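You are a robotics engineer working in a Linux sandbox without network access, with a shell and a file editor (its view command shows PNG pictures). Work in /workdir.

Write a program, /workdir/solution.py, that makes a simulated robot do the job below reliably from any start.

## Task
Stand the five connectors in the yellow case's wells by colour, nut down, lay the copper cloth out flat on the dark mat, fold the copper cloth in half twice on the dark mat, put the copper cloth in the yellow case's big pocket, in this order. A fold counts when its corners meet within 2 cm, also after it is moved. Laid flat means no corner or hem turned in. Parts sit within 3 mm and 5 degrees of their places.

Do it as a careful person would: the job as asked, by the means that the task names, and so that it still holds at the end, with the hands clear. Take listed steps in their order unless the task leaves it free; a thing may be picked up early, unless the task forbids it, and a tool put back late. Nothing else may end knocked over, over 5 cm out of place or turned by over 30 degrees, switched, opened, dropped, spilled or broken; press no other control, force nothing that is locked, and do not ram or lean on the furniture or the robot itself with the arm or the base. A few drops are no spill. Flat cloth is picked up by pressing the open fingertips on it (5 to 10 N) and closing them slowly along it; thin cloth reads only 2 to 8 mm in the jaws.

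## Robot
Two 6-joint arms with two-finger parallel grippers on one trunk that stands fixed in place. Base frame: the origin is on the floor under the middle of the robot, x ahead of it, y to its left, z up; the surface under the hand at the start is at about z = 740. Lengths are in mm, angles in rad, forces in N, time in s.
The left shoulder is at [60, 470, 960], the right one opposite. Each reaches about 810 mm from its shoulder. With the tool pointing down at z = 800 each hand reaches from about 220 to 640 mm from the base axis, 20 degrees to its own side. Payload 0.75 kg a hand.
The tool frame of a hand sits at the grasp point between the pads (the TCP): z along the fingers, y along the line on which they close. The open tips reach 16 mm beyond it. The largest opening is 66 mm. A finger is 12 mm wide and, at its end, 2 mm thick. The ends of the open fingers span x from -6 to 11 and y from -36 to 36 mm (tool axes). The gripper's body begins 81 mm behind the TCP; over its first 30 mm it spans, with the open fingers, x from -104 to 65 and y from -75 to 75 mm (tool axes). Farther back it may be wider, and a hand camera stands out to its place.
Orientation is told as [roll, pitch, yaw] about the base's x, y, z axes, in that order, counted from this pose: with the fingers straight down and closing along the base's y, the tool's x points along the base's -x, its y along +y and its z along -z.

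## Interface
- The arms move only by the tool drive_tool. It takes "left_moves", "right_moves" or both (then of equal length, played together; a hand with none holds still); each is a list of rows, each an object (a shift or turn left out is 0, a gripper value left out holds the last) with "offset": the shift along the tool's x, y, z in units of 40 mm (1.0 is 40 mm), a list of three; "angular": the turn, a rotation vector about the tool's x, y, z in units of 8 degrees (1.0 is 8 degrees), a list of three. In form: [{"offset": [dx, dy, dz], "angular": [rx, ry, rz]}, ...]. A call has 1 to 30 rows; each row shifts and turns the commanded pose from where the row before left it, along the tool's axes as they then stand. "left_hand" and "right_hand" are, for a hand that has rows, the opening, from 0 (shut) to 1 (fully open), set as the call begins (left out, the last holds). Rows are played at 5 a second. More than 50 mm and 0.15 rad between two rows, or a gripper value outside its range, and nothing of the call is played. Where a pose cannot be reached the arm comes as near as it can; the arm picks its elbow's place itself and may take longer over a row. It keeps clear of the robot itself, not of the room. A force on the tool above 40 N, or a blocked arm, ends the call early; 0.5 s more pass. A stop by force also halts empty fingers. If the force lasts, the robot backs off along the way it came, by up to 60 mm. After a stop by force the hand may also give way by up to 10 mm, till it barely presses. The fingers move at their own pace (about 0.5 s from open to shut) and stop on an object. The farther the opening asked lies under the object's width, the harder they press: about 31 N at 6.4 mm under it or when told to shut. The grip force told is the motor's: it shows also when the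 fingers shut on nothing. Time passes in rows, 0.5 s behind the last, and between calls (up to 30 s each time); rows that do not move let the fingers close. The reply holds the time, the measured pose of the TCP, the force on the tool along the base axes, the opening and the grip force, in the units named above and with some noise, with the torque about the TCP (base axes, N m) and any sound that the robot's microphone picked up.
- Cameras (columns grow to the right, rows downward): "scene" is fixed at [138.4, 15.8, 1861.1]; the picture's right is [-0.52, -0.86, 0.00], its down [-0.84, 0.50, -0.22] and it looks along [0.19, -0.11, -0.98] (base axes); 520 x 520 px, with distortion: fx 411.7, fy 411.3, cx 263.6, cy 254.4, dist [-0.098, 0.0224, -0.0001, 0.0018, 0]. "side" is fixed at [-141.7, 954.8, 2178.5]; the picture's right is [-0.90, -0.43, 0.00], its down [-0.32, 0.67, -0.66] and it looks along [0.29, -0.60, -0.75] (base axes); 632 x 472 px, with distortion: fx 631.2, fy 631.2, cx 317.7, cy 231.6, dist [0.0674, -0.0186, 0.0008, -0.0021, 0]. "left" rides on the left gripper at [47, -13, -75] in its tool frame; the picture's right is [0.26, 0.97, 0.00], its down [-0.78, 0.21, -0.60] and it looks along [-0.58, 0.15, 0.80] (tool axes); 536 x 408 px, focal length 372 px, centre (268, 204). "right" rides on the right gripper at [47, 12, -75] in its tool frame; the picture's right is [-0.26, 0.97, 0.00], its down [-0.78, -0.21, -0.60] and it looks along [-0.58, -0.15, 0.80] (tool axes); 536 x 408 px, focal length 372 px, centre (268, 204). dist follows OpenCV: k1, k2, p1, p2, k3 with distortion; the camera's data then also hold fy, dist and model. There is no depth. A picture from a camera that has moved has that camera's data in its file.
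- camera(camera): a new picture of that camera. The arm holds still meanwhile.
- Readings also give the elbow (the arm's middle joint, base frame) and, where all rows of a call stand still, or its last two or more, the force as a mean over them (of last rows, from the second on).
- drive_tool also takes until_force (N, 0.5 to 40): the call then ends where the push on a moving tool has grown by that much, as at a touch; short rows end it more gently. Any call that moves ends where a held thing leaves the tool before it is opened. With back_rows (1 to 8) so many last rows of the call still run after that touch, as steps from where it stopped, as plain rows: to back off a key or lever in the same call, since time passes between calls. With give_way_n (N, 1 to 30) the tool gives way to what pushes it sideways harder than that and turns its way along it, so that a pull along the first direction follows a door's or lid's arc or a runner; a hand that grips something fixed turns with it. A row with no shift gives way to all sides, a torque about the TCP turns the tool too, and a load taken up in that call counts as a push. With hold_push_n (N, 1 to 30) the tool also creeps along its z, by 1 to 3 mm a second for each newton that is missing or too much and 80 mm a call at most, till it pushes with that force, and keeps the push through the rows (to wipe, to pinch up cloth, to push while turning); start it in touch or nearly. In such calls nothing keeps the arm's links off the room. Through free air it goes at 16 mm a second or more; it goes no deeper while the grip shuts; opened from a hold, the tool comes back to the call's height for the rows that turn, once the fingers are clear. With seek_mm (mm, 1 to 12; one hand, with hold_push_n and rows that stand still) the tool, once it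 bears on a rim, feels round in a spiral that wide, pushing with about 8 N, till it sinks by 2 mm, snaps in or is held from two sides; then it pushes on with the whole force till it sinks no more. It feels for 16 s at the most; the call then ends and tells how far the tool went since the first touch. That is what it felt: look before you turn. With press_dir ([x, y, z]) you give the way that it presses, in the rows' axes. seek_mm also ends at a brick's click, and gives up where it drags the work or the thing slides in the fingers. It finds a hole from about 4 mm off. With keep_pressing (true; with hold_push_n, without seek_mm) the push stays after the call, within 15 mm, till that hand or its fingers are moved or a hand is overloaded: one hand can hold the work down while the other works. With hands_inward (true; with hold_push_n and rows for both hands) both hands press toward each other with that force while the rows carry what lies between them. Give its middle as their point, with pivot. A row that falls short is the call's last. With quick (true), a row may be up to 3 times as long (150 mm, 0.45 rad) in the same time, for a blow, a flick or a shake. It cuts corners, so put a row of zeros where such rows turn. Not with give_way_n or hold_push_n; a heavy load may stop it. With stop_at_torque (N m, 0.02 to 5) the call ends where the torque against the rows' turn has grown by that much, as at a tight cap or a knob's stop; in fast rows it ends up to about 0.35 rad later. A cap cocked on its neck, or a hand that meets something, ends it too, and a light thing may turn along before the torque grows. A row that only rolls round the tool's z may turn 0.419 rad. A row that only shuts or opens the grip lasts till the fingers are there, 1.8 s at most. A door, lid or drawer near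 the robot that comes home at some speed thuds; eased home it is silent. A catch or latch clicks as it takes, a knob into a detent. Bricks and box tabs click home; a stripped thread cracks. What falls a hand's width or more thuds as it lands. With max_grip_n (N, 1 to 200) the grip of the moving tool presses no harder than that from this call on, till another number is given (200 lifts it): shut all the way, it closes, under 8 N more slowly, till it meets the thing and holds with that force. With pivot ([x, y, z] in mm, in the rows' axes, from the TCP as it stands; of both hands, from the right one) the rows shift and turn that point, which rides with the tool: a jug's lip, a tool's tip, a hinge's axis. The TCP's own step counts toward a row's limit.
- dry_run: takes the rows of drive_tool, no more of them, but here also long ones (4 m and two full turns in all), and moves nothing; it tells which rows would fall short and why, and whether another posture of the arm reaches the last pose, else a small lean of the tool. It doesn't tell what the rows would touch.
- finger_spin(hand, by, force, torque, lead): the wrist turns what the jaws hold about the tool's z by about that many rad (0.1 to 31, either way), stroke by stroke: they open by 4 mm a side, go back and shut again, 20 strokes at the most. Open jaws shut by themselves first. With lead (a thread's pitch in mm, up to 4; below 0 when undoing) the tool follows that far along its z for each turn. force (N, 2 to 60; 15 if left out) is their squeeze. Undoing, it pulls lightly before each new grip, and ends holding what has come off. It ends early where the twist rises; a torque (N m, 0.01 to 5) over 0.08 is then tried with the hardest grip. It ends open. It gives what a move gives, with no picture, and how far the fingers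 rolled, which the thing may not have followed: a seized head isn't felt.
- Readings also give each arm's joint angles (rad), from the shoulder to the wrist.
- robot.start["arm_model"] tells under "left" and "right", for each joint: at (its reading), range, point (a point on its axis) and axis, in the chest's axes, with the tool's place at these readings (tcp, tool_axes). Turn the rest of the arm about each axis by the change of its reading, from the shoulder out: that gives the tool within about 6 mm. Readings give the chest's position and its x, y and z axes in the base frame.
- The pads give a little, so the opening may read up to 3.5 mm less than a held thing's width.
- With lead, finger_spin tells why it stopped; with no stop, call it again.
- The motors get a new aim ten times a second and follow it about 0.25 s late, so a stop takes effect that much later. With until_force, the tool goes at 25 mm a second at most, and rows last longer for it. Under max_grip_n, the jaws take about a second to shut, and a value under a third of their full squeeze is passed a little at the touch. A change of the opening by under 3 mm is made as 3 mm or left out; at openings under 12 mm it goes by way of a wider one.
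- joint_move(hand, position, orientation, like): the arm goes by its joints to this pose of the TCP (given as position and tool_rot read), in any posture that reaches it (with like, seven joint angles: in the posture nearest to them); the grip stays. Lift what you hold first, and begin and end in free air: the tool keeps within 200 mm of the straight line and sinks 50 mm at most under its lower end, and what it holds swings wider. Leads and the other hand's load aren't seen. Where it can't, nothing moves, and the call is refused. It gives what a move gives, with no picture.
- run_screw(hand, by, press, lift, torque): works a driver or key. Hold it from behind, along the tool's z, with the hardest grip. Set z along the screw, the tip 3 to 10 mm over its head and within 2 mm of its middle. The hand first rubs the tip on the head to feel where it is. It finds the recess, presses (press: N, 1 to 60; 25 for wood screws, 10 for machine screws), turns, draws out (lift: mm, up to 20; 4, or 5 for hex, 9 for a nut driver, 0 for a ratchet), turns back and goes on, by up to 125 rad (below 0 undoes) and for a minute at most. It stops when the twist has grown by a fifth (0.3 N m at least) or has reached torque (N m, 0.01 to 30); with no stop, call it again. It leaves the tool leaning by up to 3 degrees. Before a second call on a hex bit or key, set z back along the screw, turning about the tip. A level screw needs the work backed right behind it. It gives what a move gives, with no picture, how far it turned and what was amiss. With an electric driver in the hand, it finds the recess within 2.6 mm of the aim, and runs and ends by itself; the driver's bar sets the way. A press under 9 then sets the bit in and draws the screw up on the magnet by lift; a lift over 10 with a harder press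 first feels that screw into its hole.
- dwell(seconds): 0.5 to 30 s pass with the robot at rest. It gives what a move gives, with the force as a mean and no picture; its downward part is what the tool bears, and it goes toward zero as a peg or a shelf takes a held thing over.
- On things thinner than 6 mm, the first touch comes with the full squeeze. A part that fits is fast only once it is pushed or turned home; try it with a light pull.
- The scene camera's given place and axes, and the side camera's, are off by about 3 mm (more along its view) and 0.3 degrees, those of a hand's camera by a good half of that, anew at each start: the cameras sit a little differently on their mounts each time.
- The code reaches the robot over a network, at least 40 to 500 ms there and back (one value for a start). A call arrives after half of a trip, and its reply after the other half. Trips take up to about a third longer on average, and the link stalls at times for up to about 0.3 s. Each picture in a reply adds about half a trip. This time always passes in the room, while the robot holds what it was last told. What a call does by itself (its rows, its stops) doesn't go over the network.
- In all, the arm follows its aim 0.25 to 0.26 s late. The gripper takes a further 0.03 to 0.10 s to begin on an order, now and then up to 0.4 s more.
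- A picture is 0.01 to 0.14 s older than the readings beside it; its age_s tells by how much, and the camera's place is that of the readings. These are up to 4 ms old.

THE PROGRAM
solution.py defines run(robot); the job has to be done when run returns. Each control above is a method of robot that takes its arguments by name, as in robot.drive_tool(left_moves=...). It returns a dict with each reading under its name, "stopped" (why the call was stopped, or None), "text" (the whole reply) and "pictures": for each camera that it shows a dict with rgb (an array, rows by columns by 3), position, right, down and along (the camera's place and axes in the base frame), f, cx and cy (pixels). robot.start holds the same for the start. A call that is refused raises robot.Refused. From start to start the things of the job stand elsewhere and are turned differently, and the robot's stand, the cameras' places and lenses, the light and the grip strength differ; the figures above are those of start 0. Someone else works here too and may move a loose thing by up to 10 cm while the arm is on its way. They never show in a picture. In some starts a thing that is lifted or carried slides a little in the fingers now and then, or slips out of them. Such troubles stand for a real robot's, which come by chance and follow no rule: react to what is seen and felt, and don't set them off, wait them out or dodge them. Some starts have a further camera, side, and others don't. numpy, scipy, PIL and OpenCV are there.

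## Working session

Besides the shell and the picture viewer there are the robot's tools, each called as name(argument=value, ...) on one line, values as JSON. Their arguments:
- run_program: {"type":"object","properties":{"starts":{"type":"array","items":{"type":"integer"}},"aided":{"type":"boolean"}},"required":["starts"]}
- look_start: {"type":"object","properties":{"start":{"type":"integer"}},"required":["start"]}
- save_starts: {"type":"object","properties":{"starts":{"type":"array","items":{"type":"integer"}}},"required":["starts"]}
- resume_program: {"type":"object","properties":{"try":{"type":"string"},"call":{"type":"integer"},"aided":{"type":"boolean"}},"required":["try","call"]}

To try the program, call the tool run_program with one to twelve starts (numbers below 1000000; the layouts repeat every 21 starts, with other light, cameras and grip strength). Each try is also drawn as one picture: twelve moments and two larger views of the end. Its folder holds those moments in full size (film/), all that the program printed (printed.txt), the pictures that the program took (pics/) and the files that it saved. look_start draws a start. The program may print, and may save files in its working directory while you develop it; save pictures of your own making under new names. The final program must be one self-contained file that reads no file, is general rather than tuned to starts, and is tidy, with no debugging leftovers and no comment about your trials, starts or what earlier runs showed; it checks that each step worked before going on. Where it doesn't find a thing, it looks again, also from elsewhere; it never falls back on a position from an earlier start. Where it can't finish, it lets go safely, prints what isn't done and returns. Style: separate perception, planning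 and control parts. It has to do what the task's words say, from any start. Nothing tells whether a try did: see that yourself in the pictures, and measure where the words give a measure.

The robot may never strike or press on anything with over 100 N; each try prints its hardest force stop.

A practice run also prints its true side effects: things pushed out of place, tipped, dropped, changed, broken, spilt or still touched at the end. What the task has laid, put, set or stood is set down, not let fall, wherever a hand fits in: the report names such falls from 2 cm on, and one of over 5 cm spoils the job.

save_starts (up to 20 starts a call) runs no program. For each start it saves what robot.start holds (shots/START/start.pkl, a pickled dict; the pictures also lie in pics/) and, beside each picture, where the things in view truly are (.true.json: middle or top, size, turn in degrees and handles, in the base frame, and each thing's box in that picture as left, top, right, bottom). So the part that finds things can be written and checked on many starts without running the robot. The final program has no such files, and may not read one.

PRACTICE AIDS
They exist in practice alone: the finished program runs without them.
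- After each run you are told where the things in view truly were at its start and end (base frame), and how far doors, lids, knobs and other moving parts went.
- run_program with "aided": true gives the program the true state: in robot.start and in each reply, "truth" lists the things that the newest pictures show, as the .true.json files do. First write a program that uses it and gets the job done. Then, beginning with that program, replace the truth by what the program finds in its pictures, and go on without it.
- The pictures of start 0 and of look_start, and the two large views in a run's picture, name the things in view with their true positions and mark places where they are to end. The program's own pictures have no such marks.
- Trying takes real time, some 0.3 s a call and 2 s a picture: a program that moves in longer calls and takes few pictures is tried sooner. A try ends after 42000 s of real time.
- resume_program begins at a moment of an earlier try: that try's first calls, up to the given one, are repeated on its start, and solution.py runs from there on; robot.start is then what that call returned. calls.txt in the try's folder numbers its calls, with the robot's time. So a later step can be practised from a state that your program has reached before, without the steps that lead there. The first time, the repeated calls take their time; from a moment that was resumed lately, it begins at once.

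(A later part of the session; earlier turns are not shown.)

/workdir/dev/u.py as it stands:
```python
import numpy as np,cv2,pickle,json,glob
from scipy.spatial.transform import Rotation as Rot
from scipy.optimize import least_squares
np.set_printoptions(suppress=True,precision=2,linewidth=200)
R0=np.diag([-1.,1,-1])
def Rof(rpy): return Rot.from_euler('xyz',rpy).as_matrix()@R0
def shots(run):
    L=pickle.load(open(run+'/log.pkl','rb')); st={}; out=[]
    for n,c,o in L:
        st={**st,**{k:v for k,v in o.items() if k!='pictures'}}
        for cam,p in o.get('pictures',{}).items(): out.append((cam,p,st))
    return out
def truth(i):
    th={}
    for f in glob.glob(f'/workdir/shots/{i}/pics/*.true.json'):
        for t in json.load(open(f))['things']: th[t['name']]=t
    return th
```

```bash
cd /workdir/src; cat 35_cloth.py 40_planning.py
```

```text
# ======================================================================================
# Perception: the cloth
# ======================================================================================

TABLE = Plan((150, -660), (740, 640), 1.5)
SEEN_WIDER = 5.0


class Tip:
    """A pointed place on the cloth's outline.

    flaw is how far it is from a square corner, rise how high it stands over the table.
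    """

    def __init__(self, xy, outward, flaw=0.0, rise=0.0):
        self.xy, self.outward, self.flaw, self.rise = np.asarray(xy, float), unit(outward), flaw, rise

    def shifted(self, by):
        return Tip(self.xy + by, self.outward, self.flaw, self.rise)

    def inside(self, depth):
        return self.shifted(-depth * self.outward)

    def flat(self):
        """The tip as it would lie if it were not raised."""
        return Tip(self.xy + min(self.rise ** 2 / 40, self.rise) * self.outward, self.outward, self.flaw)


def copper_map(view, grid, z):
    """Where on a grid of points at that height the picture shows copper cloth."""
    pixels = view.project(at_height(grid, z))
    chroma = view.sample(view.chroma, pixels)
    redness = chroma[..., 0] - 0.45 * chroma[..., 1]
    seen = view.shows(pixels, none_of(DARK, RED, YELLOW))
    slate = ndimage.maximum_filter(view.labels == SLATE, 7)
    mask = seen & (redness > np.where(view.pick(slate, pixels, False), 0.14, 0.17))
    return cv2.morphologyEx(mask.astype(np.uint8), cv2.MORPH_OPEN, np.ones((3, 3)))


class Shape:
    """The cloth's outline from above, as points STEP mm apart, anticlockwise."""

    STEP = 2.0

    def __init__(self, contour):
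        if cv2.contourArea(contour.astype(np.float32), True) < 0:
            contour = contour[::-1]
        contour = ndimage.gaussian_filter1d(contour, 1.2, axis=0, mode="wrap")
        closed = np.vstack([contour, contour[:1]])
        run = np.r_[0, np.cumsum(norm(np.diff(closed, axis=0)))]
        stations = np.arange(0, run[-1], self.STEP)
        self.points = np.stack([np.interp(stations, run, closed[:, k]) for k in (0, 1)], 1)
        moments = cv2.moments(self.points.astype(np.float32))
        self.share = moments["m00"] / CLOTH_SIDE ** 2
        self.middle = np.array([moments["m10"], moments["m01"]]) / moments["m00"]

    @staticmethod
    def seen_in(view):
        """The largest patch of cloth on the table, or None."""
        contours, _ = cv2.findContours(copper_map(view, TABLE.xy, MAT_Z + 2), cv2.RETR_EXTERNAL, cv2.CHAIN_APPROX_NONE)
        largest = max(contours, key=cv2.contourArea, default=None)
        if largest is None or cv2.contourArea(largest) * TABLE.cell ** 2 < 0.05 * CLOTH_SIDE ** 2:
            return None
        return Shape(TABLE.to_xy(largest[:, 0]))

    def stretch(self, index, first, last):
        """The points from first to last mm along the outline from a point."""
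        steps = np.arange(round(first / self.STEP), round(last / self.STEP) + 1)
        return self.points[(index + steps) % len(self.points)]

    def tip_at(self, index, leg=40):
        legs = [self.stretch(index, -leg, -8)[::-1], self.stretch(index, 8, leg)]
        ways = [unit(part[-4:].mean(0) - part[:4].mean(0)) for part in legs]
        bends = [np.abs((part - part.mean(0)) @ left_of(along)).max() for part, along in zip(legs, ways)]
        angle = wrap(heading(ways[0]) - heading(ways[1]) - np.pi) + np.pi
        normals = left_of(np.array(ways))
        point = self.points[index]
        offsets = [(part.mean(0) - point) @ normal for part, normal in zip(legs, normals)]
        blunt = norm(np.linalg.lstsq(normals, offsets, rcond=0.1)[0])
        flaw = sum(bends) + max(0.0, blunt - 3) + 20 * abs(angle - np.pi / 2)
        outward = unit(point - self.stretch(index, -24, 24).mean(0))
        return Tip(point + 2.5 * outward, outward, flaw)

    def tips(self):
        """All pointed places, the most like a corner first."""
        before, after = (np.roll(self.points, k, 0) for k in (8, -8))
        bulge = ((self.points - before) * -left_of(unit(after - before))).sum(1)
        peaks = (bulge == ndimage.maximum_filter1d(bulge, 15, mode="wrap")) & (bulge > 4)
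        return sorted((self.tip_at(index) for index in np.flatnonzero(peaks)), key=lambda tip: tip.flaw)

    def farthest(self, direction):
        return self.tip_at(int((self.points @ direction).argmax()))

    def core(self):
        """The place that lies deepest inside it."""
        low, high = self.points.min(0), self.points.max(0)
        return min(Plan(low, high, 10.0).xy.reshape(-1, 2), key=self.beyond)

    def box(self):
        """The corners of the tightest rectangle round it, anticlockwise."""
        corners = cv2.boxPoints(cv2.minAreaRect(self.points.astype(np.float32))).astype(float)
        return corners[np.argsort(heading((corners - corners.mean(0)).T))]

    def corners(self):
        """The tips toward the rectangle's corners."""
        box = self.box()
        return [self.farthest(unit(box[k] - box[k - 1]) + unit(box[k] - box[k - 3])) for k in range(4)]

    def frame(self):
        """Where the outer lines of its four sides meet, anticlockwise from the near right."""
        box = self.box()
        normals, offsets = [], []
        for a, b in zip(np.roll(box, 1, 0), box):
            along = unit(b - a)
            run, depth = (self.points - a) @ along, (self.points - a) @ left_of(along)
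            near = (depth < 45) & (np.abs(run / norm(b - a) - 0.5) < 0.38)
            run, depth, line = run[near], depth[near], np.zeros(2)
            for slack in (20, 10, 5, 3, 3) * int(near.sum() > 10):
                miss = depth - np.polyval(line, run)
                line = np.polyfit(run, depth, 1, w=1 / np.hypot(1, np.maximum(miss, -0.3 * miss) * 2 / slack))
            normals.append(left_of(along) - line[0] * along)
            offsets.append(normals[-1] @ a + line[1])
        return np.array([np.linalg.solve([normals[k], normals[k - 3]], [offsets[k], offsets[k - 3]]) for k in range(4)])

    def beyond(self, xy):
        """How far a point lies outside the outline (below 0: inside)."""
        return -cv2.pointPolygonTest(self.points.astype(np.float32), (float(xy[0]), float(xy[1])), True)

    def dents(self, least):
        """Places where the outline falls short of its frame by more than that, the deepest first."""
        corners = self.frame()
        border = np.vstack([np.linspace(a, b, 40, endpoint=False) for a, b in zip(corners, np.roll(corners, -1, 0))])
        depths = np.array([self.beyond(xy) for xy in border])
        dents = []
        for k in np.argsort(-depths):
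            if depths[k] > least and all(norm(border[k] - dent.xy) > 65 for dent in dents):
                inner = self.points[norm(self.points - border[k]) < depths[k] + 2].mean(0)
                dents.append(Tip(inner, border[k] - inner, flaw=depths[k]))
        return dents


def side_middles(corners):
    """The middles of a frame's sides with their ways outward: right, far, left, near."""
    middles = (corners + np.roll(corners, -1, 0)) / 2
    return [Tip(middles[k], middles[k] - middles[k - 2]) for k in range(4)]


def frame_tips(corners):
    """A frame's corners with their ways outward: near right, far right, far left, near left."""
    return [Tip(corners[k], unit(corners[k] - corners[k - 1]) + unit(corners[k] - corners[k - 3])) for k in range(4)]


def side_lengths(corners):
    return norm(np.roll(corners, -1, 0) - corners)


def tip_near(view, tip, z, slack):
    """The tip as a hand's camera shows it from close by; None if it isn't within slack."""
    plan = Plan(tip.xy - 25 - slack, tip.xy + 25 + slack, 0.75)
    offsets = plan.xy[copper_map(view, plan.xy, z + tip.rise) > 0] - tip.xy
    along, across = offsets @ tip.outward, offsets @ left_of(tip.outward)
    near = (np.abs(across) < max(16, 0.7 * slack)) & (along > -10 - slack)
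    if near.sum() < 40:
        return None
    reach = along[near] - 0.15 * np.abs(across[near])
    offset = offsets[near][reach > reach.max() - 0.8].mean(0)
    return tip.shifted(offset) if norm(offset) < slack else None


def tip_in_space(inner, outer, tip, z, slack):
    """The tip with its rise, from a view from over the cloth and one from over the tip."""
    first, second = (tip_near(view, Tip(tip.xy, tip.outward, tip.flaw), z, slack) for view in (inner, outer))
    if first is None or second is None:
        return second
    slopes = [(seen.xy - view.eye[:2]) / (view.eye[2] - z) for seen, view in ((first, inner), (second, outer))]
    rise = np.clip((first.xy - second.xy) @ tip.outward / ((slopes[0] - slopes[1]) @ tip.outward), 0, 30)
    return Tip(second.xy - rise * slopes[1], tip.outward, tip.flaw, rise)


def hem_near(view, spot, z, slack=25):
    """The spot moved onto the hem as a hand's camera shows it; None if no hem is within slack."""
    runs, across = np.arange(-slack, slack, 0.5), np.arange(-22, 22.1, 2)
    grid = spot.xy + runs[None, :, None] * spot.outward + across[:, None, None] * left_of(spot.outward)
    ends = [runs[line > 0].max() for line in copper_map(view, grid, z) if line.any()]
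    if len(ends) < 8 or np.median(ends) > slack - 2:
        return None
    return spot.shifted(np.median(ends) * spot.outward)


def lies_at(view, hem, z):
    """Whether cloth lies on the mat just inside that place of a hem."""
    runs, across = np.arange(4, 14, 0.5), np.arange(-12, 12.1, 1)
    grid = hem.xy - runs[None, :, None] * hem.outward + across[:, None, None] * left_of(hem.outward)
    return copper_map(view, grid, z).mean() > 0.5


def bluntness(view, corner, z):
    """By how much a corner of the flat cloth is cut off, as a hand's camera shows it."""
    plan = Plan(corner.xy - 60, corner.xy + 60, 0.75)
    points = plan.xy[copper_map(view, plan.xy, z) > 0]
    if not len(points):
        return 60.0
    slant = 0.6
    right, ahead, left = ((points @ turned(corner.outward, angle)).max() for angle in (-slant, 0.0, slant))
    return ((right + left) / 2 / np.cos(slant) - ahead) / np.tan(slant)


def innermost_line(shade):
    """The thin dark line that crosses all rows of a grey picture nearest to its plain first columns.

    Gives its column in each row.
    """
    slopes = np.arange(-2, 3)
    curvatures = [ndimage.gaussian_filter(shade, 1.6, order=order) for order in ((2, 0), (1, 1), (0, 2))]
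    gains = []
    for slope in slopes:
        a, b = unit((-slope, 1))
        ridge = a * a * curvatures[0] + 2 * a * b * curvatures[1] + b * b * curvatures[2]
        ridge = sum(np.roll(ridge, (k, k * slope), (0, 1)) for k in range(-int(7 * b), int(7 * b) + 1))
        grain = 1.48 * np.median(np.abs(ridge[:, :60])) + 1e-6
        strength = np.clip(ridge / grain - 1.7, -1, 1.2) * np.exp((200 - np.arange(shade.shape[1])) / 80)
        gains.append(strength - 0.25 * (abs(slope) != 1))
    total, steps = np.zeros(shade.shape[1]), []
    for gain in np.swapaxes(gains, 0, 1):
        options = gain + [ndimage.shift(total, slope, order=0, cval=-1e9) for slope in slopes]
        total = options.max(0)
        steps.append(slopes[options.argmax(0)])
    columns = [int(total.argmax())]
    for step in steps[:0:-1]:
        columns.append(columns[-1] - step[columns[-1]])
    return columns[::-1]


class Stack:
    """The free corners of the folded cloth from close by: the top layer's, and those that show under it.

    spread is how far apart they lie, offset the way from the top one to the others.
    """

    def __init__(self, view, corner, z):
        across, along = np.arange(-50, 50.1, 0.5), np.arange(-115, 20, 0.5)
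        grid = corner.xy + across[:, None, None] * left_of(corner.outward) + along[None, :, None] * corner.outward
        shade = view.sample(view.logs.mean(-1), view.project(at_height(grid, z + 6)))
        edge = grid[np.arange(len(grid)), innermost_line(shade)]
        reach = ndimage.gaussian_filter1d(edge @ corner.outward, 2)
        self.top = edge[reach > reach.max() - 0.7].mean(0)

        chroma = view.sample(cv2.GaussianBlur(view.chroma, (0, 0), 1), view.project(at_height(grid, z + 2)))
        alike = norm(chroma - np.median(chroma[:, :60], (0, 1))) < 0.4
        patches = ndimage.label(ndimage.binary_opening(alike, np.ones((3, 3))))[0]
        cloth = grid[patches == np.bincount(patches[:, :60].ravel()).argmax()]
        lower = np.array([cloth[(cloth @ turned(corner.outward, angle)).argmax()] for angle in (-0.45, 0.45)])
        self.offset = lower.mean(0) - self.top
        self.spread = max(*norm(lower - self.top), norm(lower[0] - lower[1]))


# ======================================================================================
# Planning
# ======================================================================================

def finger_room(p, gap, posts):
    """The least distance from the fingers, which widen upward, to posts [x, y, top, radius]."""
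    x, y, z = moved(np.linalg.inv(frame_of(p)), posts[:, :3]).T
    rise = np.maximum(TIP - z, 0)
    beside = np.maximum(np.abs(x) - 10 - 0.3 * rise, 0)
    behind = np.maximum(np.abs(y) - gap / 2 - 3 - 0.22 * rise, np.maximum(gap / 2 - np.abs(y), -5))
    room = np.where(beside > 0, np.hypot(beside, np.maximum(behind, 0)), behind) - posts[:, 3]
    return np.min(room[z < TIP + 3], initial=100.0)


def roomiest(arm, poses, gap, posts, dislike):
    """Of the poses that the arm has, also higher up, the one that leaves the fingers most room; or None."""
    for p in sorted(poses, key=lambda p: dislike(p) - min(finger_room(p, gap, posts), 16)):
        if arm.takes(p) and arm.joints_for(raised(p, 90)) is not None:
            return p
    return None


def standing_grip(arm, connector, foot, gap, posts):
    """The pose that takes a standing connector from above. Near the robot's plate it leans inward."""
    bearing, z = arm.bearing(foot), foot[2] + connector.grip_height
    poses = []
    for yaw in bearing + np.arange(-100, 101, 5) * DEG:
        lean = min(0.0, most_lean_ahead(at_height(foot, z - TIP), yaw) - 0.03) / max(np.cos(yaw), 0.1)
        poses += [pose(foot, z, yaw, lean * way(yaw))] * int(lean > -0.35)
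    return roomiest(arm, poses, gap, posts, lambda p: 2 * abs(p[3] - bearing) + 20 * norm(p[4:]))


def lying_grip(arm, connector, where, gap, posts, leans):
    """The pose that takes a lying connector across its body, leaning toward its nut by one of the leans."""
    middle, nutward = connector.middle(where), unit(-where[:2, 2])
    bearing = arm.bearing(middle)
    poses = []
    for way_round, lean, roll, aside in itertools.product((1, -1), leans, (0, -0.2, 0.2), range(-6, 7, 2)):
        if way_round * lean > -0.5:
            yaw = bearing + wrap(heading(way_round * nutward) - bearing)
            z = middle[2] - connector.radius + 2.5 + FINGER_HALF * abs(np.sin(lean)) + gap / 2 * abs(roll)
            poses.append(by_tips(pose(middle[:2] + aside * left_of(nutward), z, yaw, lean * nutward + roll * left_of(nutward))))

    def dislike(p):
        off = moved(np.linalg.inv(frame_of(p)), middle)
        return abs(p[3] - bearing) + 0.3 * abs(off[1]) + 20 * abs(p[4:] @ left_of(nutward)) + 3 * abs(p[4:] @ nutward)

    return roomiest(arm, poses, gap, posts, dislike)


def holding_poses(arm, held, where, height=0.0):
    """Poses that bring a held thing into that frame, turned any way about the vertical through it at that height."""
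    pivot = frame(np.eye(3), moved(where, height * UP))
    return [pose_of(pivot @ twist(np.r_[yaw * UP, 0, 0, 0]) @ np.linalg.inv(pivot) @ where @ np.linalg.inv(held),
                    arm.bearing(pivot[:2, 3])) for yaw in np.arange(0, 360, 5) * DEG]


def low_path(start, end, posts):
    """A way for a connector's foot, round the posts if that lets it stay lower. Gives its turning point and height."""
    def height(via):
        points = np.vstack([np.linspace(start, via, 30), np.linspace(via, end, 30)])
        near = norm(posts[:, None, :2] - points).min(1) < posts[:, 3] + 28
        return max(CASE_RIM_Z, posts[near, 2].max(initial=0.0)) + 18

    vias = [(start + end) / 2] + [end + (-50, dy) for dy in (0, -30, 30)] + [end + (55, dy) for dy in (0, -60, 60)]
    via = min(vias, key=lambda via: height(via) + 0.03 * (norm(via - start) + norm(end - via)))
    return via, height(via)


def pinch_pose(arm, tip, z, depth, tilt=0.0, liked_lean=0.0):
    """Fingers that close on the tip's outward line, depth mm inside it, the outer one lower by tilt.

    Both fingertips have to bear, so the hand may only lean across that line, on which it then
    sets their lower edges. Where that is not enough to reach, the line is turned.
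    """
    xy = tip.xy - depth * tip.outward
    bearing = arm.bearing(xy)
    swing = wrap(heading(tip.outward) + np.pi / 2 - bearing, np.pi)
    for share in np.arange(1, -0.01, -0.05):
        yaw = bearing + share * swing
        closing = left_of(way(yaw)) * np.sign(left_of(way(yaw)) @ tip.outward)
        for lean in sorted(np.arange(-0.36, 0.76, 0.03), key=lambda lean: abs(lean - liked_lean)):
            edge = FINGER_HALF * np.clip(lean / 0.1, -1, 1)
            p = by_tips(pose(xy + edge * way(yaw), z + edge * np.sin(lean), yaw, lean * way(yaw) - tilt * closing))
            if arm.takes(p) and arm.joints_for(raised(p, 55)) is not None:
                return p
    return None


def ridge_pose(arm, spot, z, liked_lean):
    """Fingers that close across the spot's outward line, and so raise a ridge along it."""
    return pinch_pose(arm, Tip(spot.xy, left_of(spot.outward)), z, 0.0, liked_lean=liked_lean)


def pinch_cost(arm, tip):
    """How awkward the tip is for this arm, in rad of leaning and turning."""
    p = pinch_pose(arm, tip, MAT_Z, 11)
    if p is None:
        return np.inf
    return norm(p[4:]) + 2 * abs(way(p[3]) @ tip.outward)


def share_out(arms, tips):
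    """Gives two tips to the hands. Returns how awkward that is, and which hand takes which."""
    spots = dict(zip(HANDS, sorted(tips, key=lambda tip: -tip.xy[1])))
    across = unit(spots["left"].xy - spots["right"].xy)[1]
    return sum(pinch_cost(arms[hand], spots[hand]) for hand in HANDS) + 1 - across, spots


def turns_over(spots, shape):
    """Whether cloth that is lifted by these tips and drawn toward the robot lands on its other face."""
    return left_of(spots["left"].xy - spots["right"].xy) @ (shape.middle - spots["right"].xy) > 0


def best_edge(arms, pairs, shape):
    """Of pairs of neighbouring corners, the one to lay the cloth by. Turning it over undoes curls."""
    def cost(pair):
        awkward, spots = share_out(arms, pair)
        return 10 * awkward + pair[0].flaw + pair[1].flaw - 10 * turns_over(spots, shape)

    return share_out(arms, min(pairs, key=cost))[1]


def best_tip(arm, shape):
    """The tip of a heap that looks most like a free corner; None if the arm reaches none."""
    costs = {tip: tip.flaw + 8 * pinch_cost(arm, tip) + 0.1 * tip.xy.sum() for tip in shape.tips()[:6]}
    return min((tip for tip in costs if np.isfinite(costs[tip])), key=costs.get, default=None)


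MOST_DENT, MOST_BLUNT = 13.0, 9.0


def cloth_place(mat):
    """Where the middle of the flat cloth should be: on the mat, and in good reach of both hands."""
    return np.array([np.clip(432, mat[0] - 32, mat[0] + 25), mat[1] + 19])


def strip_place(mat):
    """Where the middle of the first fold should be: on the mat, and with room for both hands side by side."""
    return np.array([469.0, np.clip(-20, mat[1] - 34, mat[1] + 34)])


def hangs_over(shape, mat):
    """Whether the cloth reaches the bench's near edge, which runs just outside the mat."""
    return shape.points[:, 0].min() < mat[0] - MAT_HALF - 34


def is_square(shape):
    """Whether all of the cloth lies open, but for its corners."""
    return shape.share > 0.94 and side_lengths(shape.frame()).min() > CLOTH_SIDE - 16


def lies_ready(shape, mat):
    """Whether the open cloth lies on the mat, straight and in reach."""
    corners = shape.frame()
    askew = heading(corners[1] + corners[2] - corners[0] - corners[3])
    return (np.abs(unplaced(mat, corners)).max() < MAT_HALF + 2 and abs(askew) < 10 * DEG
            and norm(shape.middle - cloth_place(mat)) < 35 and corners[:, 0].min() > 250)


def measures(shape, length, width, slack):
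    """Whether the cloth fills a rectangle with these sides along x and y. Layers that miss each other lengthen them."""
    corners = shape.frame()
    filled = shape.share * CLOTH_SIDE ** 2 / cv2.contourArea(corners.astype(np.float32))
    excess = side_lengths(corners) - SEEN_WIDER - [length, width] * 2
    return filled > 0.88 and excess.min() > -32 and excess.max() < slack


def pocket_entry(case):
    """The middle of the pocket's wall on the mat's side, pointing into the pocket."""
    inward = way(case[2] - np.pi / 2)
    return Tip(placed(case, POCKET_MIDDLE) - CASE_HALF[1] * inward, inward)


def packet_place(case):
    """Where the near end of the second fold should lie: in reach, and nearly in line with the pocket."""
    entry, y = pocket_entry(case).xy, -70.0
    return np.array([np.clip(entry[0] - CLOTH_SIDE / 4 - 0.35 * (y - entry[1]), 325, 390), y])


def beyond_pocket(shape, case):
    """How far the cloth reaches beyond the pocket's floor."""
    return (np.abs(unplaced(case, shape.points) - POCKET_MIDDLE) - POCKET_HALF).max()
```

```bash
cd /workdir/dev; cat build.py c7.py c8.py e45.py e40.py; cat t67.py
```

```text
import sys,glob,pickle,base64,zlib
# build.py a.py,b.py [run call]...
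src=''.join(open(f).read() for f in sorted(glob.glob('/workdir/src/*.py')))
if len(sys.argv)>1:
    st={}
    for run,c in zip(sys.argv[2::2],sys.argv[3::2]):
        st[run,int(c)]=base64.b64encode(zlib.compress(pickle.load(open(f'/workdir/runs/{run}/log.pkl','rb'))['check'][int(c)])).decode()
    src+=open('/workdir/dev/harness.py').read()+f'\nSTATES={st!r}\n'+''.join(open(f).read() for f in sys.argv[1].split(','))
compile(src,'solution.py','exec')
open('/workdir/solution.py','w').write(src)

def I(a): return str(np.rint(a).astype(int).tolist()).replace(' ','')
def F1(a): return str(np.round(np.asarray(a,float),1).tolist()).replace(' ','')
def _fmt(a):
    if isinstance(a,Tip): return 'Tip(%s,%d,f%.0f)'%(I(a.xy),heading(a.outward)/DEG,a.flaw)
    if isinstance(a,Connector): return a.name
    if isinstance(a,dict): return '{'+' '.join(k[0]+':'+_fmt(v) for k,v in a.items())+'}'
    if isinstance(a,(Shape,list)) or callable(a): return ''
    if isinstance(a,np.ndarray): return I(a)
    return '%.2f'%a if isinstance(a,float) else str(a)
SUM=[]; LIMIT=[1e9]
class TimeUp(Exception): pass
def _wrap(cls,name,after=None,short=None,before=None):
    f=getattr(cls,name)
    def g(self,*a,**k):
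        if short:
            if self.rig.readings['clock']>LIMIT[0]: raise TimeUp
            print('[%d] %s t=%d'%(NCALL[0],name.upper(),self.rig.readings['clock']),*[_fmt(x) for x in a]); SUM.append(short+(a[0].name[0] if a and isinstance(a[0],Connector) else ''))
        if before: before(self,*a,**k)
        try: r=f(self,*a,**k)
        except Setback as e:
            if short and not hasattr(e,'told'): print('   [%d] SETBACK'%NCALL[0],e); SUM.append('!'); e.told=1
            raise
        if after: after(self,r,*a,**k)
        return r
    g.__name__=name
    setattr(cls,name,g)
def corners_now(job):
    t=cloth_truth(job)
    return np.array(t['own_corners'],float) if t else None
def meet(c,strip):
    D=norm(c[:,None]-c[None]); return np.sort(D,1)[:,1].max() if strip else D.max()
def _shape(self,shape):
    t=cloth_truth(self.job); F=shape.frame()
    c=np.array(t['own_corners']) if t else np.zeros((4,3))
    print('[%d] SHAPE %.3f/%s'%(NCALL[0],shape.share,t and t['lies_open']),'true',I(c))
    last=[s for s in ['x']+SUM if s[0] in 'DSLBFWGx'][-1].replace('Dt','Ft')
    if shape.share>.68 or last[0] in 'FW': print('      frame',I(F),I(side_lengths(F)),[_fmt(d) for d in shape.dents(8)])
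    SUM.append('%d'%(100*t['lies_open']) if t else '?')
    if last[0] in 'FW' and t:
        m=meet(c,t['lies_open']>.4); print('      MEET %.0f'%m,'beyond %.0f'%beyond_pocket(shape,self.job.case) if last=='W' else ''); SUM.append('(%.0f)'%m)
def _touch(self,r,poses,gap,push):
    print('   [%d] touch %d'%(NCALL[0],gap),*['%s miss%s at%s yaw %.0f lean %.0f'%(h[0],I((self.rig.pose(h)-p)[:3]),I(self.tips(h)[:2]),p[3]/DEG,norm(p[4:])/DEG) for h,p in poses.items()])
def _shut(self,r,hands,push,*a,**k):
    c=''
    if isinstance(self,Folding):
        for h in hands: self.rig.look(h); c=corners_now(self.job)
    print('   [%d] gaps'%NCALL[0],[self.rig.gap(h) for h in hands],'at',[I(self.tips(h)-(0,0,744))+I(self.rig.pose(h)[4:]/DEG) for h in hands],'' if c is None or len(c)==0 else I(c))
def _take(self,r,*a,**k): print('   took',_fmt(r))
def _loc(self,r,spots,poses): print('   located',*['%s%s rise %.0f'%(h[0],I(r[h].xy-spots[h].xy),r[h].rise) for h in r])
def _hems(self,r,hems,*a,**k): c=corners_now(self.job); print('   [%d] hems'%NCALL[0],*[h[0]+I(r[h].xy-hems[h].xy) for h in r],'' if c is None else I(c))
def _prerel(self,poses,*a,**k):
    if isinstance(self,Folding):
        self.rig.look('left' if 'left' in poses else 'scene'); c=corners_now(self.job); print('   [%d] low'%NCALL[0],[I(self.tips(h)-(0,0,744)) for h in poses],'' if c is None else I(c))
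_slide=Rig.slide
def slide(self,hand,start,finish,push):
    a=self.pose(hand)-start; _slide(self,hand,start,finish,push); print('   [%d] slid'%NCALL[0],hand[0],I(finish[:2]),'miss',I(a[:3]),I((self.pose(hand)-finish)[:3]))
Rig.slide=slide
_wrap(Handling,'locate',_loc); _wrap(Folding,'find_hems',_hems); _wrap(Handling,'release',before=_prerel)
_wrap(Handling,'shape',_shape); _wrap(Handling,'touch_down',_touch); _wrap(Handling,'shut',_shut); _wrap(Handling,'take',_take)
for n,s in (('open_out','O'),('lay_again','A'),('draw_out','D'),('lay_triangle','S'),('lay_by_edge','L'),('smooth','B'),('fetch','G')): _wrap(Spreading,n,short=s)
for n,s in (('halve','F1'),('quarter','F2'),('square_up','FQ'),('stow','W')): _wrap(Folding,n,short=s)

def true_conn(job,c):
    for t in job.rig.readings.get('truth') or []:
        if t['name'].startswith(c.name): return t
def _round(self,r): print('   [%d] loose'%NCALL[0],{k:(I(w[:3,3]),'up' if w[2,2]>.9 else int(heading(-w[:2,2])/DEG),round(float(s),2)) for k,(w,s) in self.loose.items()},'seated',sorted(self.seated))
def _picked(self,r,c,gap,plan): p=self.rig.pose('right'); print('   [%d] picked'%NCALL[0],I(p[:3]),I(p[3:]/DEG),'gap',self.rig.gap('right'),'held',F1(self.held[:3,3]))
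def _aim(self,r,c): print('   [%d] aim held'%NCALL[0],F1(self.held[:3,3]),I(self.held[:2,2]/DEG),'case',F1(self.job.case[:2]),'depth %.0f'%self.depth())
def _line(self,r,c,yaw): print('   [%d] mouth'%NCALL[0],F1((self.rig.pose('right')-r)[:3]),'yaw',int(yaw/DEG))
def _press(self,r): print('   [%d] pressed depth %.1f'%(NCALL[0],self.depth())); SUM.extend(['p']*(not r))
def _carried(self,r,c,goal): print('   [%d] carried, low %.0f'%(NCALL[0],self.lowest(c,self.rig.pose('right'))))
def _seat(self,r,c): t=true_conn(self.job,c); print('   truth',t and (t['centre'],t.get('foot_top_z')),'well',I(self.well(c)))
_wrap(Seating,'look_round',_round); _wrap(Seating,'pick_up',_picked); _wrap(Seating,'aim',_aim); _wrap(Seating,'line_up',_line); _wrap(Seating,'press_home',_press); _wrap(Seating,'carry',_carried)
_wrap(Seating,'seat',_seat,short='s'); _wrap(Seating,'stand_up',short='u'); _wrap(Seating,'set_down',short='d')
_lies=lies_at
def lies_at(view,hem,z):
    r=_lies(view,hem,z); c=corners_now(JOB[0]); print('   [%d] lifted'%NCALL[0],I(moved(view.tool,TIP*UP)-(0,0,744)),'TOP ONLY' if r else 'lower held','' if c is None else I(c)); SUM.extend(['t']*int(r)); return r
_carry=Handling.carry
def carry(self,stations,**k):
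    _carry(self,stations,**k)
    if isinstance(self,Folding) and k.get('rest')==3:
        self.rig.look('scene'); c=corners_now(self.job); print('   [%d] hanging'%NCALL[0],[I(self.tips(h)-(0,0,744)) for h in stations[0]],'' if c is None else I(c))
Handling.carry=carry

_carry2=Handling.carry
def carry(self,stations,**k):
    if isinstance(self,Folding) and SUM[-1] in('FQ','W') and len(stations)>3:
        n=3 if SUM[-1]=='FQ' else len(stations)-2
        _carry2(self,stations[:n],**k); self.rig.look('scene'); c=corners_now(self.job); print('   [%d] towing'%NCALL[0],I(self.tips('right')-(0,0,744)),'' if c is None else I(c)); _carry2(self,stations[n:],**k)
    else: _carry2(self,stations,**k)
ORDER=[[0,1,2,3]]
def _order(self,shape):
    c=corners_now(self.job)
    if c is None: return
    m=c.mean(0); ORDER[0]=[int(np.argmax((c[:,:2]-m[:2])@d)) for d in ((-1,-1),(1,-1),(1,1),(-1,1))]; print('   order',ORDER[0])
_wrap(Folding,'halve',before=_order)
def REL(job):
    c=corners_now(job)
    if c is None: return ''
    c=c[ORDER[0]]; return ' '.join(I(c[k]-c[0]) for k in (1,2,3))+' bottom '+I(c[0])+' 3d %.0f'%meet(c,0)
def _stack(self,r,shape):
    print('   [%d] STACK %.1f'%(NCALL[0],r),'offset',I(self.stack.offset),'top',I(self.stack.top),REL(self.job)); SUM.append('e%.0f'%r)
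_wrap(Folding,'look_at_stack',_stack)
_wrap(Folding,'draw_top',short='Dt')
_bl=bluntness
def bluntness(view,corner,z):
    r=_bl(view,corner,z); c=corners_now(JOB[0]); t=''
    if c is not None:
        k=norm(c[:,:2]-corner.xy).argmin(); d=np.sort(norm(c-c[k]))[1:3]; t='short %.0f z %.0f sides %s'%((corner.xy-c[k,:2])@corner.outward,c[k,2]-743,I(d))
    print('   [%d] BLUNT %.1f'%(NCALL[0],r),I(corner.xy),t); return r
def _fold(self,r,fold,run,tilt): print('   [%d] FOLDGRIP'%NCALL[0],'run %d tilt %.2f'%(run,tilt),'held' if r else 'MISSED',I(fold.xy),REL(self.job)); SUM.append('g%.0f'%self.rig.gap('right') if r else 'm')
_wrap(Folding,'take_fold',_fold)
def experiment(job):
    LIMIT[0]=640
    k=zlib.crc32(str([job.rig.readings[h+'_wrist_force'] for h in HANDS]).encode())
    Folding.FOLD_RUN,Folding.FOLD_TILT=(7,15)[k%2],(.62,.85)[k//2%2]
    SUM.append('r%d/%.2f:'%(Folding.FOLD_RUN,Folding.FOLD_TILT))
    try:
        job.survey(); print('mat',job.mat,'case',job.case)
        while True:
            P=Packing(job); SUM.append('END%d t%d|'%(P.run(),job.rig.readings['clock']))
            if job.rig.readings['clock']>480: break
            try: P.spreading.fetch(Shape.seen_in(next(job.overviews())))
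            except Setback: P.spreading.let_go()
    except TimeUp: SUM.append('TIME')
    finally: builtins.print(*SUM,'t%d'%job.rig.readings['clock'])
def experiment(job):
    LIMIT[0]=1000
    try:
        job.survey(); print('mat',job.mat,'case',job.case)
        SUM.append('LEFT%s t%d|'%(Seating(job).run(),job.rig.readings['clock'])); job.find_landmarks()
        SUM.append('END%d'%Packing(job).run())
    except TimeUp: SUM.append('TIME')
    finally: builtins.print(*SUM,'t%d'%job.rig.readings['clock'])
from lib import *
# kinematic stand-in: catches exceptions and unreachable poses in the cloth steps
def fake(run,call):
    st=state(run,call); rd=st['rig']['readings']
    class R:
        start=rd
        def drive_tool(s,**a):
            for h in HANDS:
                if h+'_hand' in a: rd[h+'_finger_gap']=max(4,66*a[h+'_hand'])
                T=aim[h]
                for m in a.get(h+'_moves',[]):
                    T=T@twist(np.r_[np.array(m['angular'])*8*DEG,np.array(m['offset'])*40])
                    p=pose_of(T,plain[h].bearing(T[:3,3])-q[h][5]*plain[h].roll_sign); j=plain[h].joints_for(p,0)
                    if j is None: print('   unreachable',h,p[:3].round(),(p[3:]/DEG).round())
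                    else: q[h]=j
                    rows[0]+=1/len([k for k in a if k.endswith('_moves')])
                aim[h]=T; rd[h+'_position']=T[:3,3]; rd[h+'_tool_rot']=Rotation.from_matrix(T[:3,:3]@FINGERS_DOWN).as_euler('xyz'); rd[h+'_joint angles']=np.insert(q[h],2,0)
            return dict(rd,stopped=None,text='')
    job=Job(R()); job.__dict__.update(st['job']); rig=job.rig; rig.fixed_cameras=['scene']
    aim={h:rig.read_frame(h) for h in HANDS}; q={h:rig.joints(h) for h in HANDS}; plain=rig.arms; rows=[0]
    return job,rows
if __name__=='__main__':
  for run in ['060_start85','060_start86','060_start87','060_start89','060_start90','060_start92','060_start94']:
    V=views(run); sc=[v for v in V if v.camera=='scene']; S=[(v,Shape.seen_in(v)) for v in sc]
    flat=[s for v,s in S if s and s.share>.95][-1]; pk=[(v,s) for v,s in S if s and .22<s.share<.3 and v.call>150]
    job,rows=fake(run,pk[0][0].call); close=[v for v in V if v.camera=='left'][-1]
    def look(c): p=job.rig.pose(c if c in HANDS else 'left'); print('   look',c,p[:3].round(),(p[3:]/DEG).round()); return close
    job.rig.look=look; job.find_landmarks=lambda:job.park(*HANDS); hem_near=lambda v,h,z:h
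    import lib; lib.hem_near=hem_near
    P=Packing(job); print(run,job.mat[:2].round()); f=P.folding; f.FOLD_TILT=.85
    _s=f.shut
    def shut(*a): p=job.rig.pose('right'); print('   shut at',p[:3].round(),(p[3:]/DEG).round(),'outer tip',moved(job.rig.tool('right'),(0,-18,16)).round()); _s(*a); print('   after',moved(job.rig.tool('right'),(0,0,16)).round())
    f.shut=shut
    print(P.spreading.find_dents(flat)); f.square_up(pk[0][1]); print(f.look_at_stack(pk[1][1])); f.stack.top=pk[1][1].frame()[3]; f.draw_top(pk[1][1]); f.stow(pk[-2][1]); job.park(*HANDS); f.look_at_stack(pk[-1][1])
```

```bash
cd /workdir/runs; for d in 062_start*; do echo "== $d"; grep -v 'text:' $d/log.txt | grep -E 'BLUNT|^\[[0-9]+\] (OPEN|LAY_|SMOOTH|HALVE|FETCH|DRAW_OUT)|located|gaps|MEET' | awk '/HALVE/{print "HALVE"; h=1; next} h&&/MEET/{print; exit} h{next} {print}' | sed -E 's/\[[0-9]+\] //; s/ t=.*//; s/ at .*//; s/ sides.*//; s/^ +//; s/BLUNT ([0-9.-]+) \[[^]]*\] short (-?[0-9]+) z (-?[0-9]+)/b\1,s\2,z\3/; s/located//; s/[lr]\[[-0-9,]*\] rise /r/g; s/gaps //' | tr '\n' ' ' | cut -c1-700; echo; done
```

```text
== 062_start108
OPEN_OUT  r5 [2.4] DRAW_OUT  r30 [1.4] LAY_TRIANGLE  r0 [10.9] LAY_BY_EDGE LAY_AGAIN  r0 r0 [0.0, 2.0]  r0 [0.0]  r0 [2.4] LAY_BY_EDGE b6.1,s10,z0 b0.3,s5,z6 b7.6,s13,z18 b9.9,s13,z9 SMOOTH b6.6,s10,z0 b0.5,s5,z6 b7.9,s14,z18 b3.2,s2,z9 HALVE MEET 13  

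== 062_start109
OPEN_OUT  r0 [1.6] DRAW_OUT  r2 [0.0]  r0 [0.0]  r0 [1.9] LAY_TRIANGLE  r0 [1.8] LAY_BY_EDGE LAY_AGAIN  r4 r8 [1.6, 2.5] LAY_BY_EDGE LAY_AGAIN  r0 r6 [1.9, 1.8] LAY_BY_EDGE b2.7,s7,z0 b6.9,s16,z9 b9.5,s14,z10 b1.0,s-1,z0 SMOOTH b3.1,s6,z0 b5.8,s18,z9 b1.3,s3,z9 b1.0,s-1,z0 HALVE MEET 28  

== 062_start110
OPEN_OUT  r0 [1.6] DRAW_OUT  r2 [1.6] LAY_TRIANGLE  r0 [1.6] LAY_BY_EDGE b1.6,s-1,z4 b0.4,s8,z10 b1.1,s2,z3 b1.5,s8,z3 HALVE MEET 6  

== 062_start111
OPEN_OUT  r0 [2.2] DRAW_OUT  r19 [1.6] DRAW_OUT  r2 [2.3] LAY_TRIANGLE  r0 [1.8] LAY_BY_EDGE b0.0,s4,z2 b0.5,s7,z8 b10.9,s8,z0 b4.7,s7,z5 SMOOTH b0.5,s3,z2 b1.0,s7,z9 b14.1,s17,z0 b4.7,s6,z5 LAY_AGAIN  r3 r5 [1.8, 1.6] LAY_BY_EDGE b2.6,s11,z10 b0.4,s7,z8 b0.6,s-1,z1 b0.4,s1,z0 HALVE MEET 5  

== 062_start112
OPEN_OUT  r0 [2.2] DRAW_OUT  r0 [0.0]  r0 [1.1] DRAW_OUT OPEN_OUT  r0 [3.1] DRAW_OUT  r0 [2.0] DRAW_OUT  r12 [2.0] LAY_TRIANGLE  r0 [1.7] LAY_BY_EDGE b9.3,s19,z12 b0.6,s6,z6 b0.1,s1,z3 b14.1,s16,z0 SMOOTH b0.8,s8,z12 b0.5,s5,z6 b1.0,s4,z4 b13.8,s18,z0 LAY_AGAIN  r8 r5 [2.0, 1.7] LAY_BY_EDGE b0.7,s4,z0 b2.6,s14,z11 b4.5,s-0,z0 b0.3,s1,z0 HALVE MEET 6  

== 062_start113
OPEN_OUT  r0 [2.0] DRAW_OUT  r0 [2.0] LAY_TRIANGLE  r2 [2.6] LAY_BY_EDGE LAY_AGAIN  r0 r0 [2.6, 2.3] LAY_BY_EDGE b8.9,s11,z0 b0.8,s3,z1 b2.5,s7,z12 b8.4,s18,z16 HALVE MEET 26  

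== 062_start114
OPEN_OUT  r0 [0.0]  r0 [2.0] DRAW_OUT  r2 [1.7] LAY_TRIANGLE  r0 [1.9] LAY_BY_EDGE b5.3,s6,z0 b0.5,s7,z13 b10.5,s9,z0 b0.4,s7,z10 SMOOTH b6.2,s5,z0 b0.4,s9,z14 b14.3,s16,z0 b1.0,s5,z7 LAY_AGAIN  r0 r12 [1.9, 1.9] LAY_BY_EDGE b1.9,s12,z11 b1.5,s3,z0 b2.2,s6,z11 b3.4,s4,z0 HALVE MEET 25  

== 062_start115
OPEN_OUT  r1 [1.9] DRAW_OUT OPEN_OUT  r3 [1.5] DRAW_OUT  r0 [1.5] LAY_TRIANGLE  r8 [2.2] LAY_BY_EDGE b1.2,s3,z0 b2.9,s3,z1 b12.3,s21,z0 b4.6,s7,z0 SMOOTH LAY_AGAIN  r0 r0 [1.9, 1.9] LAY_BY_EDGE b2.2,s17,z19 b0.6,s6,z4 b2.4,s9,z12 b11.8,s21,z13 SMOOTH b2.5,s17,z19 b0.5,s6,z4 b2.5,s9,z12 b0.5,s8,z11 HALVE MEET 14  

== 062_start116
OPEN_OUT  r0 [1.8] DRAW_OUT  r2 [1.4] LAY_TRIANGLE  r0 [2.2] LAY_BY_EDGE b1.6,s4,z1 b6.9,s17,z11 b7.1,s13,z10 b2.7,s4,z9 HALVE MEET 16  

== 062_start117
OPEN_OUT  r0 [0.0]  r0 [1.7] DRAW_OUT  r0 [1.7] DRAW_OUT DRAW_OUT  r4 [1.7] LAY_TRIANGLE  r0 [1.7] LAY_BY_EDGE LAY_AGAIN  r0 r20 [1.7, 0.7]  r1 [2.6] LAY_BY_EDGE LAY_AGAIN  r4 r18 [2.3, 1.3] LAY_BY_EDGE b4.2,s3,z0 b8.3,s25,z13 b14.3,s16,z9 b0.6,s4,z0 SMOOTH b4.4,s2,z0 b9.2,s28,z13 b10.9,s7,z0 b0.4,s3,z0 LAY_AGAIN  r0 r7 [2.0, 2.0] LAY_BY_EDGE LAY_AGAIN  r4 r5 [2.6, 1.7] LAY_BY_EDGE b6.6,s1,z0 b6.9,s25,z21 b13.6,s16,z10 b0.9,s4,z0 SMOOTH b6.9,s0,z0 b7.8,s26,z21 b11.5,s6,z0 b0.5,s5,z0 LAY_AGAIN  r0 r9 [1.7, 1.7] 

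== 062_start118
OPEN_OUT  r0 [1.9] DRAW_OUT  r0 [0.0]  r0 [1.9] LAY_TRIANGLE  r0 [2.2] LAY_BY_EDGE LAY_AGAIN  r0 r15 [1.9, 2.6] LAY_BY_EDGE b5.5,s7,z0 b0.5,s-1,z0 b0.8,s8,z1 b6.3,s16,z4 HALVE MEET 16  

== 062_start119
OPEN_OUT  r0 [1.6] DRAW_OUT  r0 [2.0] LAY_TRIANGLE  r0 [2.3] LAY_BY_EDGE b1.0,s7,z2 b8.6,s9,z0 b14.8,s16,z4 b1.2,s4,z4 SMOOTH b1.3,s3,z1 b5.5,s12,z0 b20.5,s17,z0 b1.7,s5,z1 LAY_AGAIN  r0 r0 [1.6, 2.0] LAY_BY_EDGE b6.4,s15,z5 b0.7,s5,z0 b0.7,s-1,z3 b13.8,s25,z13 SMOOTH b5.4,s15,z5 b0.6,s4,z0 b0.3,s-1,z4 b5.9,s12,z16 HALVE MEET 18  
```

```bash
cd /workdir; cat dev/lib.py dev/harness.py | cut -c1-220; ls runs | tail -30 | tr '\n' ' '
```

```text
import glob,json,pickle,time,sys,os
exec(''.join(open(f).read() for f in sorted(glob.glob('/workdir/src/*.py'))))
from u import truth
np.set_printoptions(suppress=True,precision=2,linewidth=200)
def views(run,only=None):
    run='/workdir/runs/'+run; V=pickle.load(open(run+'/log.pkl','rb'))['views']
    fs=[f for f in sorted(glob.glob(run+'/pics/*.png'),key=lambda f:int(os.path.basename(f).split('_')[0])) if not os.path.basename(f).startswith('000')][-len(V):]
    out=[]
    for f,d in zip(fs,V):
        assert d['camera'] in f,(f,d['camera'])
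        if only and not only(d): continue
        p=json.load(open(f[:-4]+'.json')); p['rgb']=cv2.imread(f)[:,:,::-1]; v=View(p,d['tone']); v.frame=d['frame']; v.tool=d['tool']; v.joints=d['joints']; v.gap=d['gap']; v.info=d; v.file=f; v.call=d['call']; v.camera
    return out
def state(run,call):
    return pickle.loads(pickle.load(open('/workdir/runs/'+run+'/log.pkl','rb'))['check'][call])
def sheet(ims,cols,name='a'):
    ims=[i if i.ndim==3 else np.dstack([i]*3) for i in ims]; ims=[np.clip(i,0,255).astype(np.uint8) for i in ims]
    H=max(i.shape[0] for i in ims)+2;W=max(i.shape[1] for i in ims)+2
    ims=[np.pad(i,((0,H-i.shape[0]),(0,W-i.shape[1]),(0,0))) for i in ims]
    while len(ims)%cols: ims.append(np.zeros((H,W,3),np.uint8))
    cv2.imwrite(f'/workdir/pics/{name}.png',np.vstack([np.hstack(ims[i:i+cols]) for i in range(0,len(ims),cols)])[:,:,::-1])
def txt(im,s,xy=(3,13)):
    im=np.ascontiguousarray(np.clip(im,0,255).astype(np.uint8)); cv2.putText(im,str(s),xy,0,.45,(255,255,0),1); return im
def ortho(v,plan,z=742):
    return v.sample(v.rgb,v.project(at_height(plan.xy,z)))
def up(im): return np.ascontiguousarray(np.swapaxes(im,0,1)[::-1,::-1])
PAL=np.array([(70,80,100),(150,110,60),(230,200,0),(255,0,0),(255,130,0),(0,60,255),(0,200,0),(255,160,170),(255,255,255),(0,0,0),(90,0,90)],np.uint8)
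def crop(im,px,r,s=1):
    o=cv2.getRectSubPix(np.clip(im,0,255).astype(np.uint8),(2*r,2*r),tuple(float(a) for a in px)); return cv2.resize(o,None,fx=s,fy=s,interpolation=cv2.INTER_NEAREST)
def overlay(v,o,r=75,s=3,centre=None):
    px=v.project(o.points); c=np.rint(px.mean(0) if centre is None else centre); im=crop(v.rgb*1.4,c-.5,r,s); ok=o.agreeing(v)
    for p,k in zip(px,ok): cv2.circle(im,tuple(np.rint((p-c+r+.5)*s-.5).astype(int)),1,(0,255,255) if k else (255,0,255),-1)
    return im


# ---- development harness
import pickle, base64, zlib, traceback
np.set_printoptions(suppress=True, precision=2, linewidth=200)
import builtins, io
OUT = []
def print(*a):
    f = io.StringIO(); builtins.print(*a, file=f); OUT.append(f.getvalue())
VIEWS = []; NCALL = [0]; CHECK = {}
_call, _look = Rig.call, Rig.look
def call(self, control, **a):
    r = _call(self, control, **a); NCALL[0] += 1
    if r.get("stopped"): print("  [%d] stopped:" % NCALL[0], r["stopped"])
    odd = [l for l in r.get("text", "").split("\n") if l != "taken" and not any(l.startswith(k) for k in ("clock", "left_", "right_", "chest", "left joints allow", "right joints allow"))]
    if odd: print("  [%d] text:" % NCALL[0], odd)
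    snapshot(); return r
def look(self, camera):
    v = _look(self, camera)
    VIEWS.append(dict(call=NCALL[0], camera=camera, frame=v.frame, tool=v.tool, joints=v.joints, tone=v.tone, gap=getattr(v, 'gap', None), truth=self.readings.get("truth"),
                      poses={h: self.pose(h) for h in HANDS}, gaps={h: self.gap(h) for h in HANDS}))
    return v
Rig.call, Rig.look = call, look
JOB = [None]; FROM = [None]
def snapshot():
    j = JOB[0]
    if j is None: return
    r = j.rig
    CHECK[NCALL[0]] = pickle.dumps(dict(job={k: v for k, v in j.__dict__.items() if isinstance(v, (np.ndarray, int, float, str, bool, tuple, type(None)))},
        rig={k: v for k, v in r.__dict__.items() if k not in ("robot", "arms", "aims")}, errors={h: r.arms[h].errors for h in HANDS}))
def cloth_truth(j):
    for t in j.rig.readings.get("truth") or []:
        if t["name"] == "copper cloth": return t
def tell(j, tag=""):
    t = cloth_truth(j)
    print("[%d] %s" % (NCALL[0], tag), "t=%.0f" % j.rig.readings["clock"], "gaps", j.rig.gap("left"), j.rig.gap("right"),
          t and (np.array(t["own_corners"]).astype(int).tolist(), t["lies_open"], t["top_z"]))
class _Start:
    def __init__(s, r): s.start = r
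def run(robot):
    if STATES:
        sts = [(k, pickle.loads(zlib.decompress(base64.b64decode(v)))) for k, v in STATES.items()]
        key, st = min(sts, key=lambda s: abs(s[1]["rig"]["readings"]["clock"] - robot.start["clock"]) + 50 * np.abs(np.subtract(s[1]["rig"]["readings"]["left_joint angles"], robot.start["left_joint angles"])).sum())
        STATE_CALL = key[1]; FROM[0] = key; print("resumed", key, st["rig"]["readings"]["clock"], robot.start["clock"])
        job = Job(_Start(st["rig"]["readings"])); job.rig.robot = robot; job.rig.fixed_cameras = ['scene']
        job.__dict__.update(st["job"]); job.rig.__dict__.update(st["rig"]); NCALL[0] = STATE_CALL
        for h in HANDS: job.rig.arms[h].errors = st["errors"][h]
    else:
        job = Job(robot)
    JOB[0] = job
    try:
        experiment(job)
    except Exception:
        builtins.print('EXCEPTION')
        print("".join(l for l in traceback.format_exc().splitlines(True) if "^^" not in l and "~~" not in l)[-600:])
    finally:
        pickle.dump(dict(views=VIEWS, check=CHECK), open("log.pkl", "wb"))
        open("log.txt", "w").write("".join(OUT))
060_start90 060_start91 060_start92 060_start93 060_start94 060_start95 061_start100 061_start101 061_start102 061_start103 061_start104 061_start105 061_start106 061_start107 061_start96 061_start97 061_start98 061_start99 062_start108 062_start109 062_start110 062_start111 062_start112 062_start113 062_start114 062_start115 062_start116 062_start117 062_start118 062_start119 
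```

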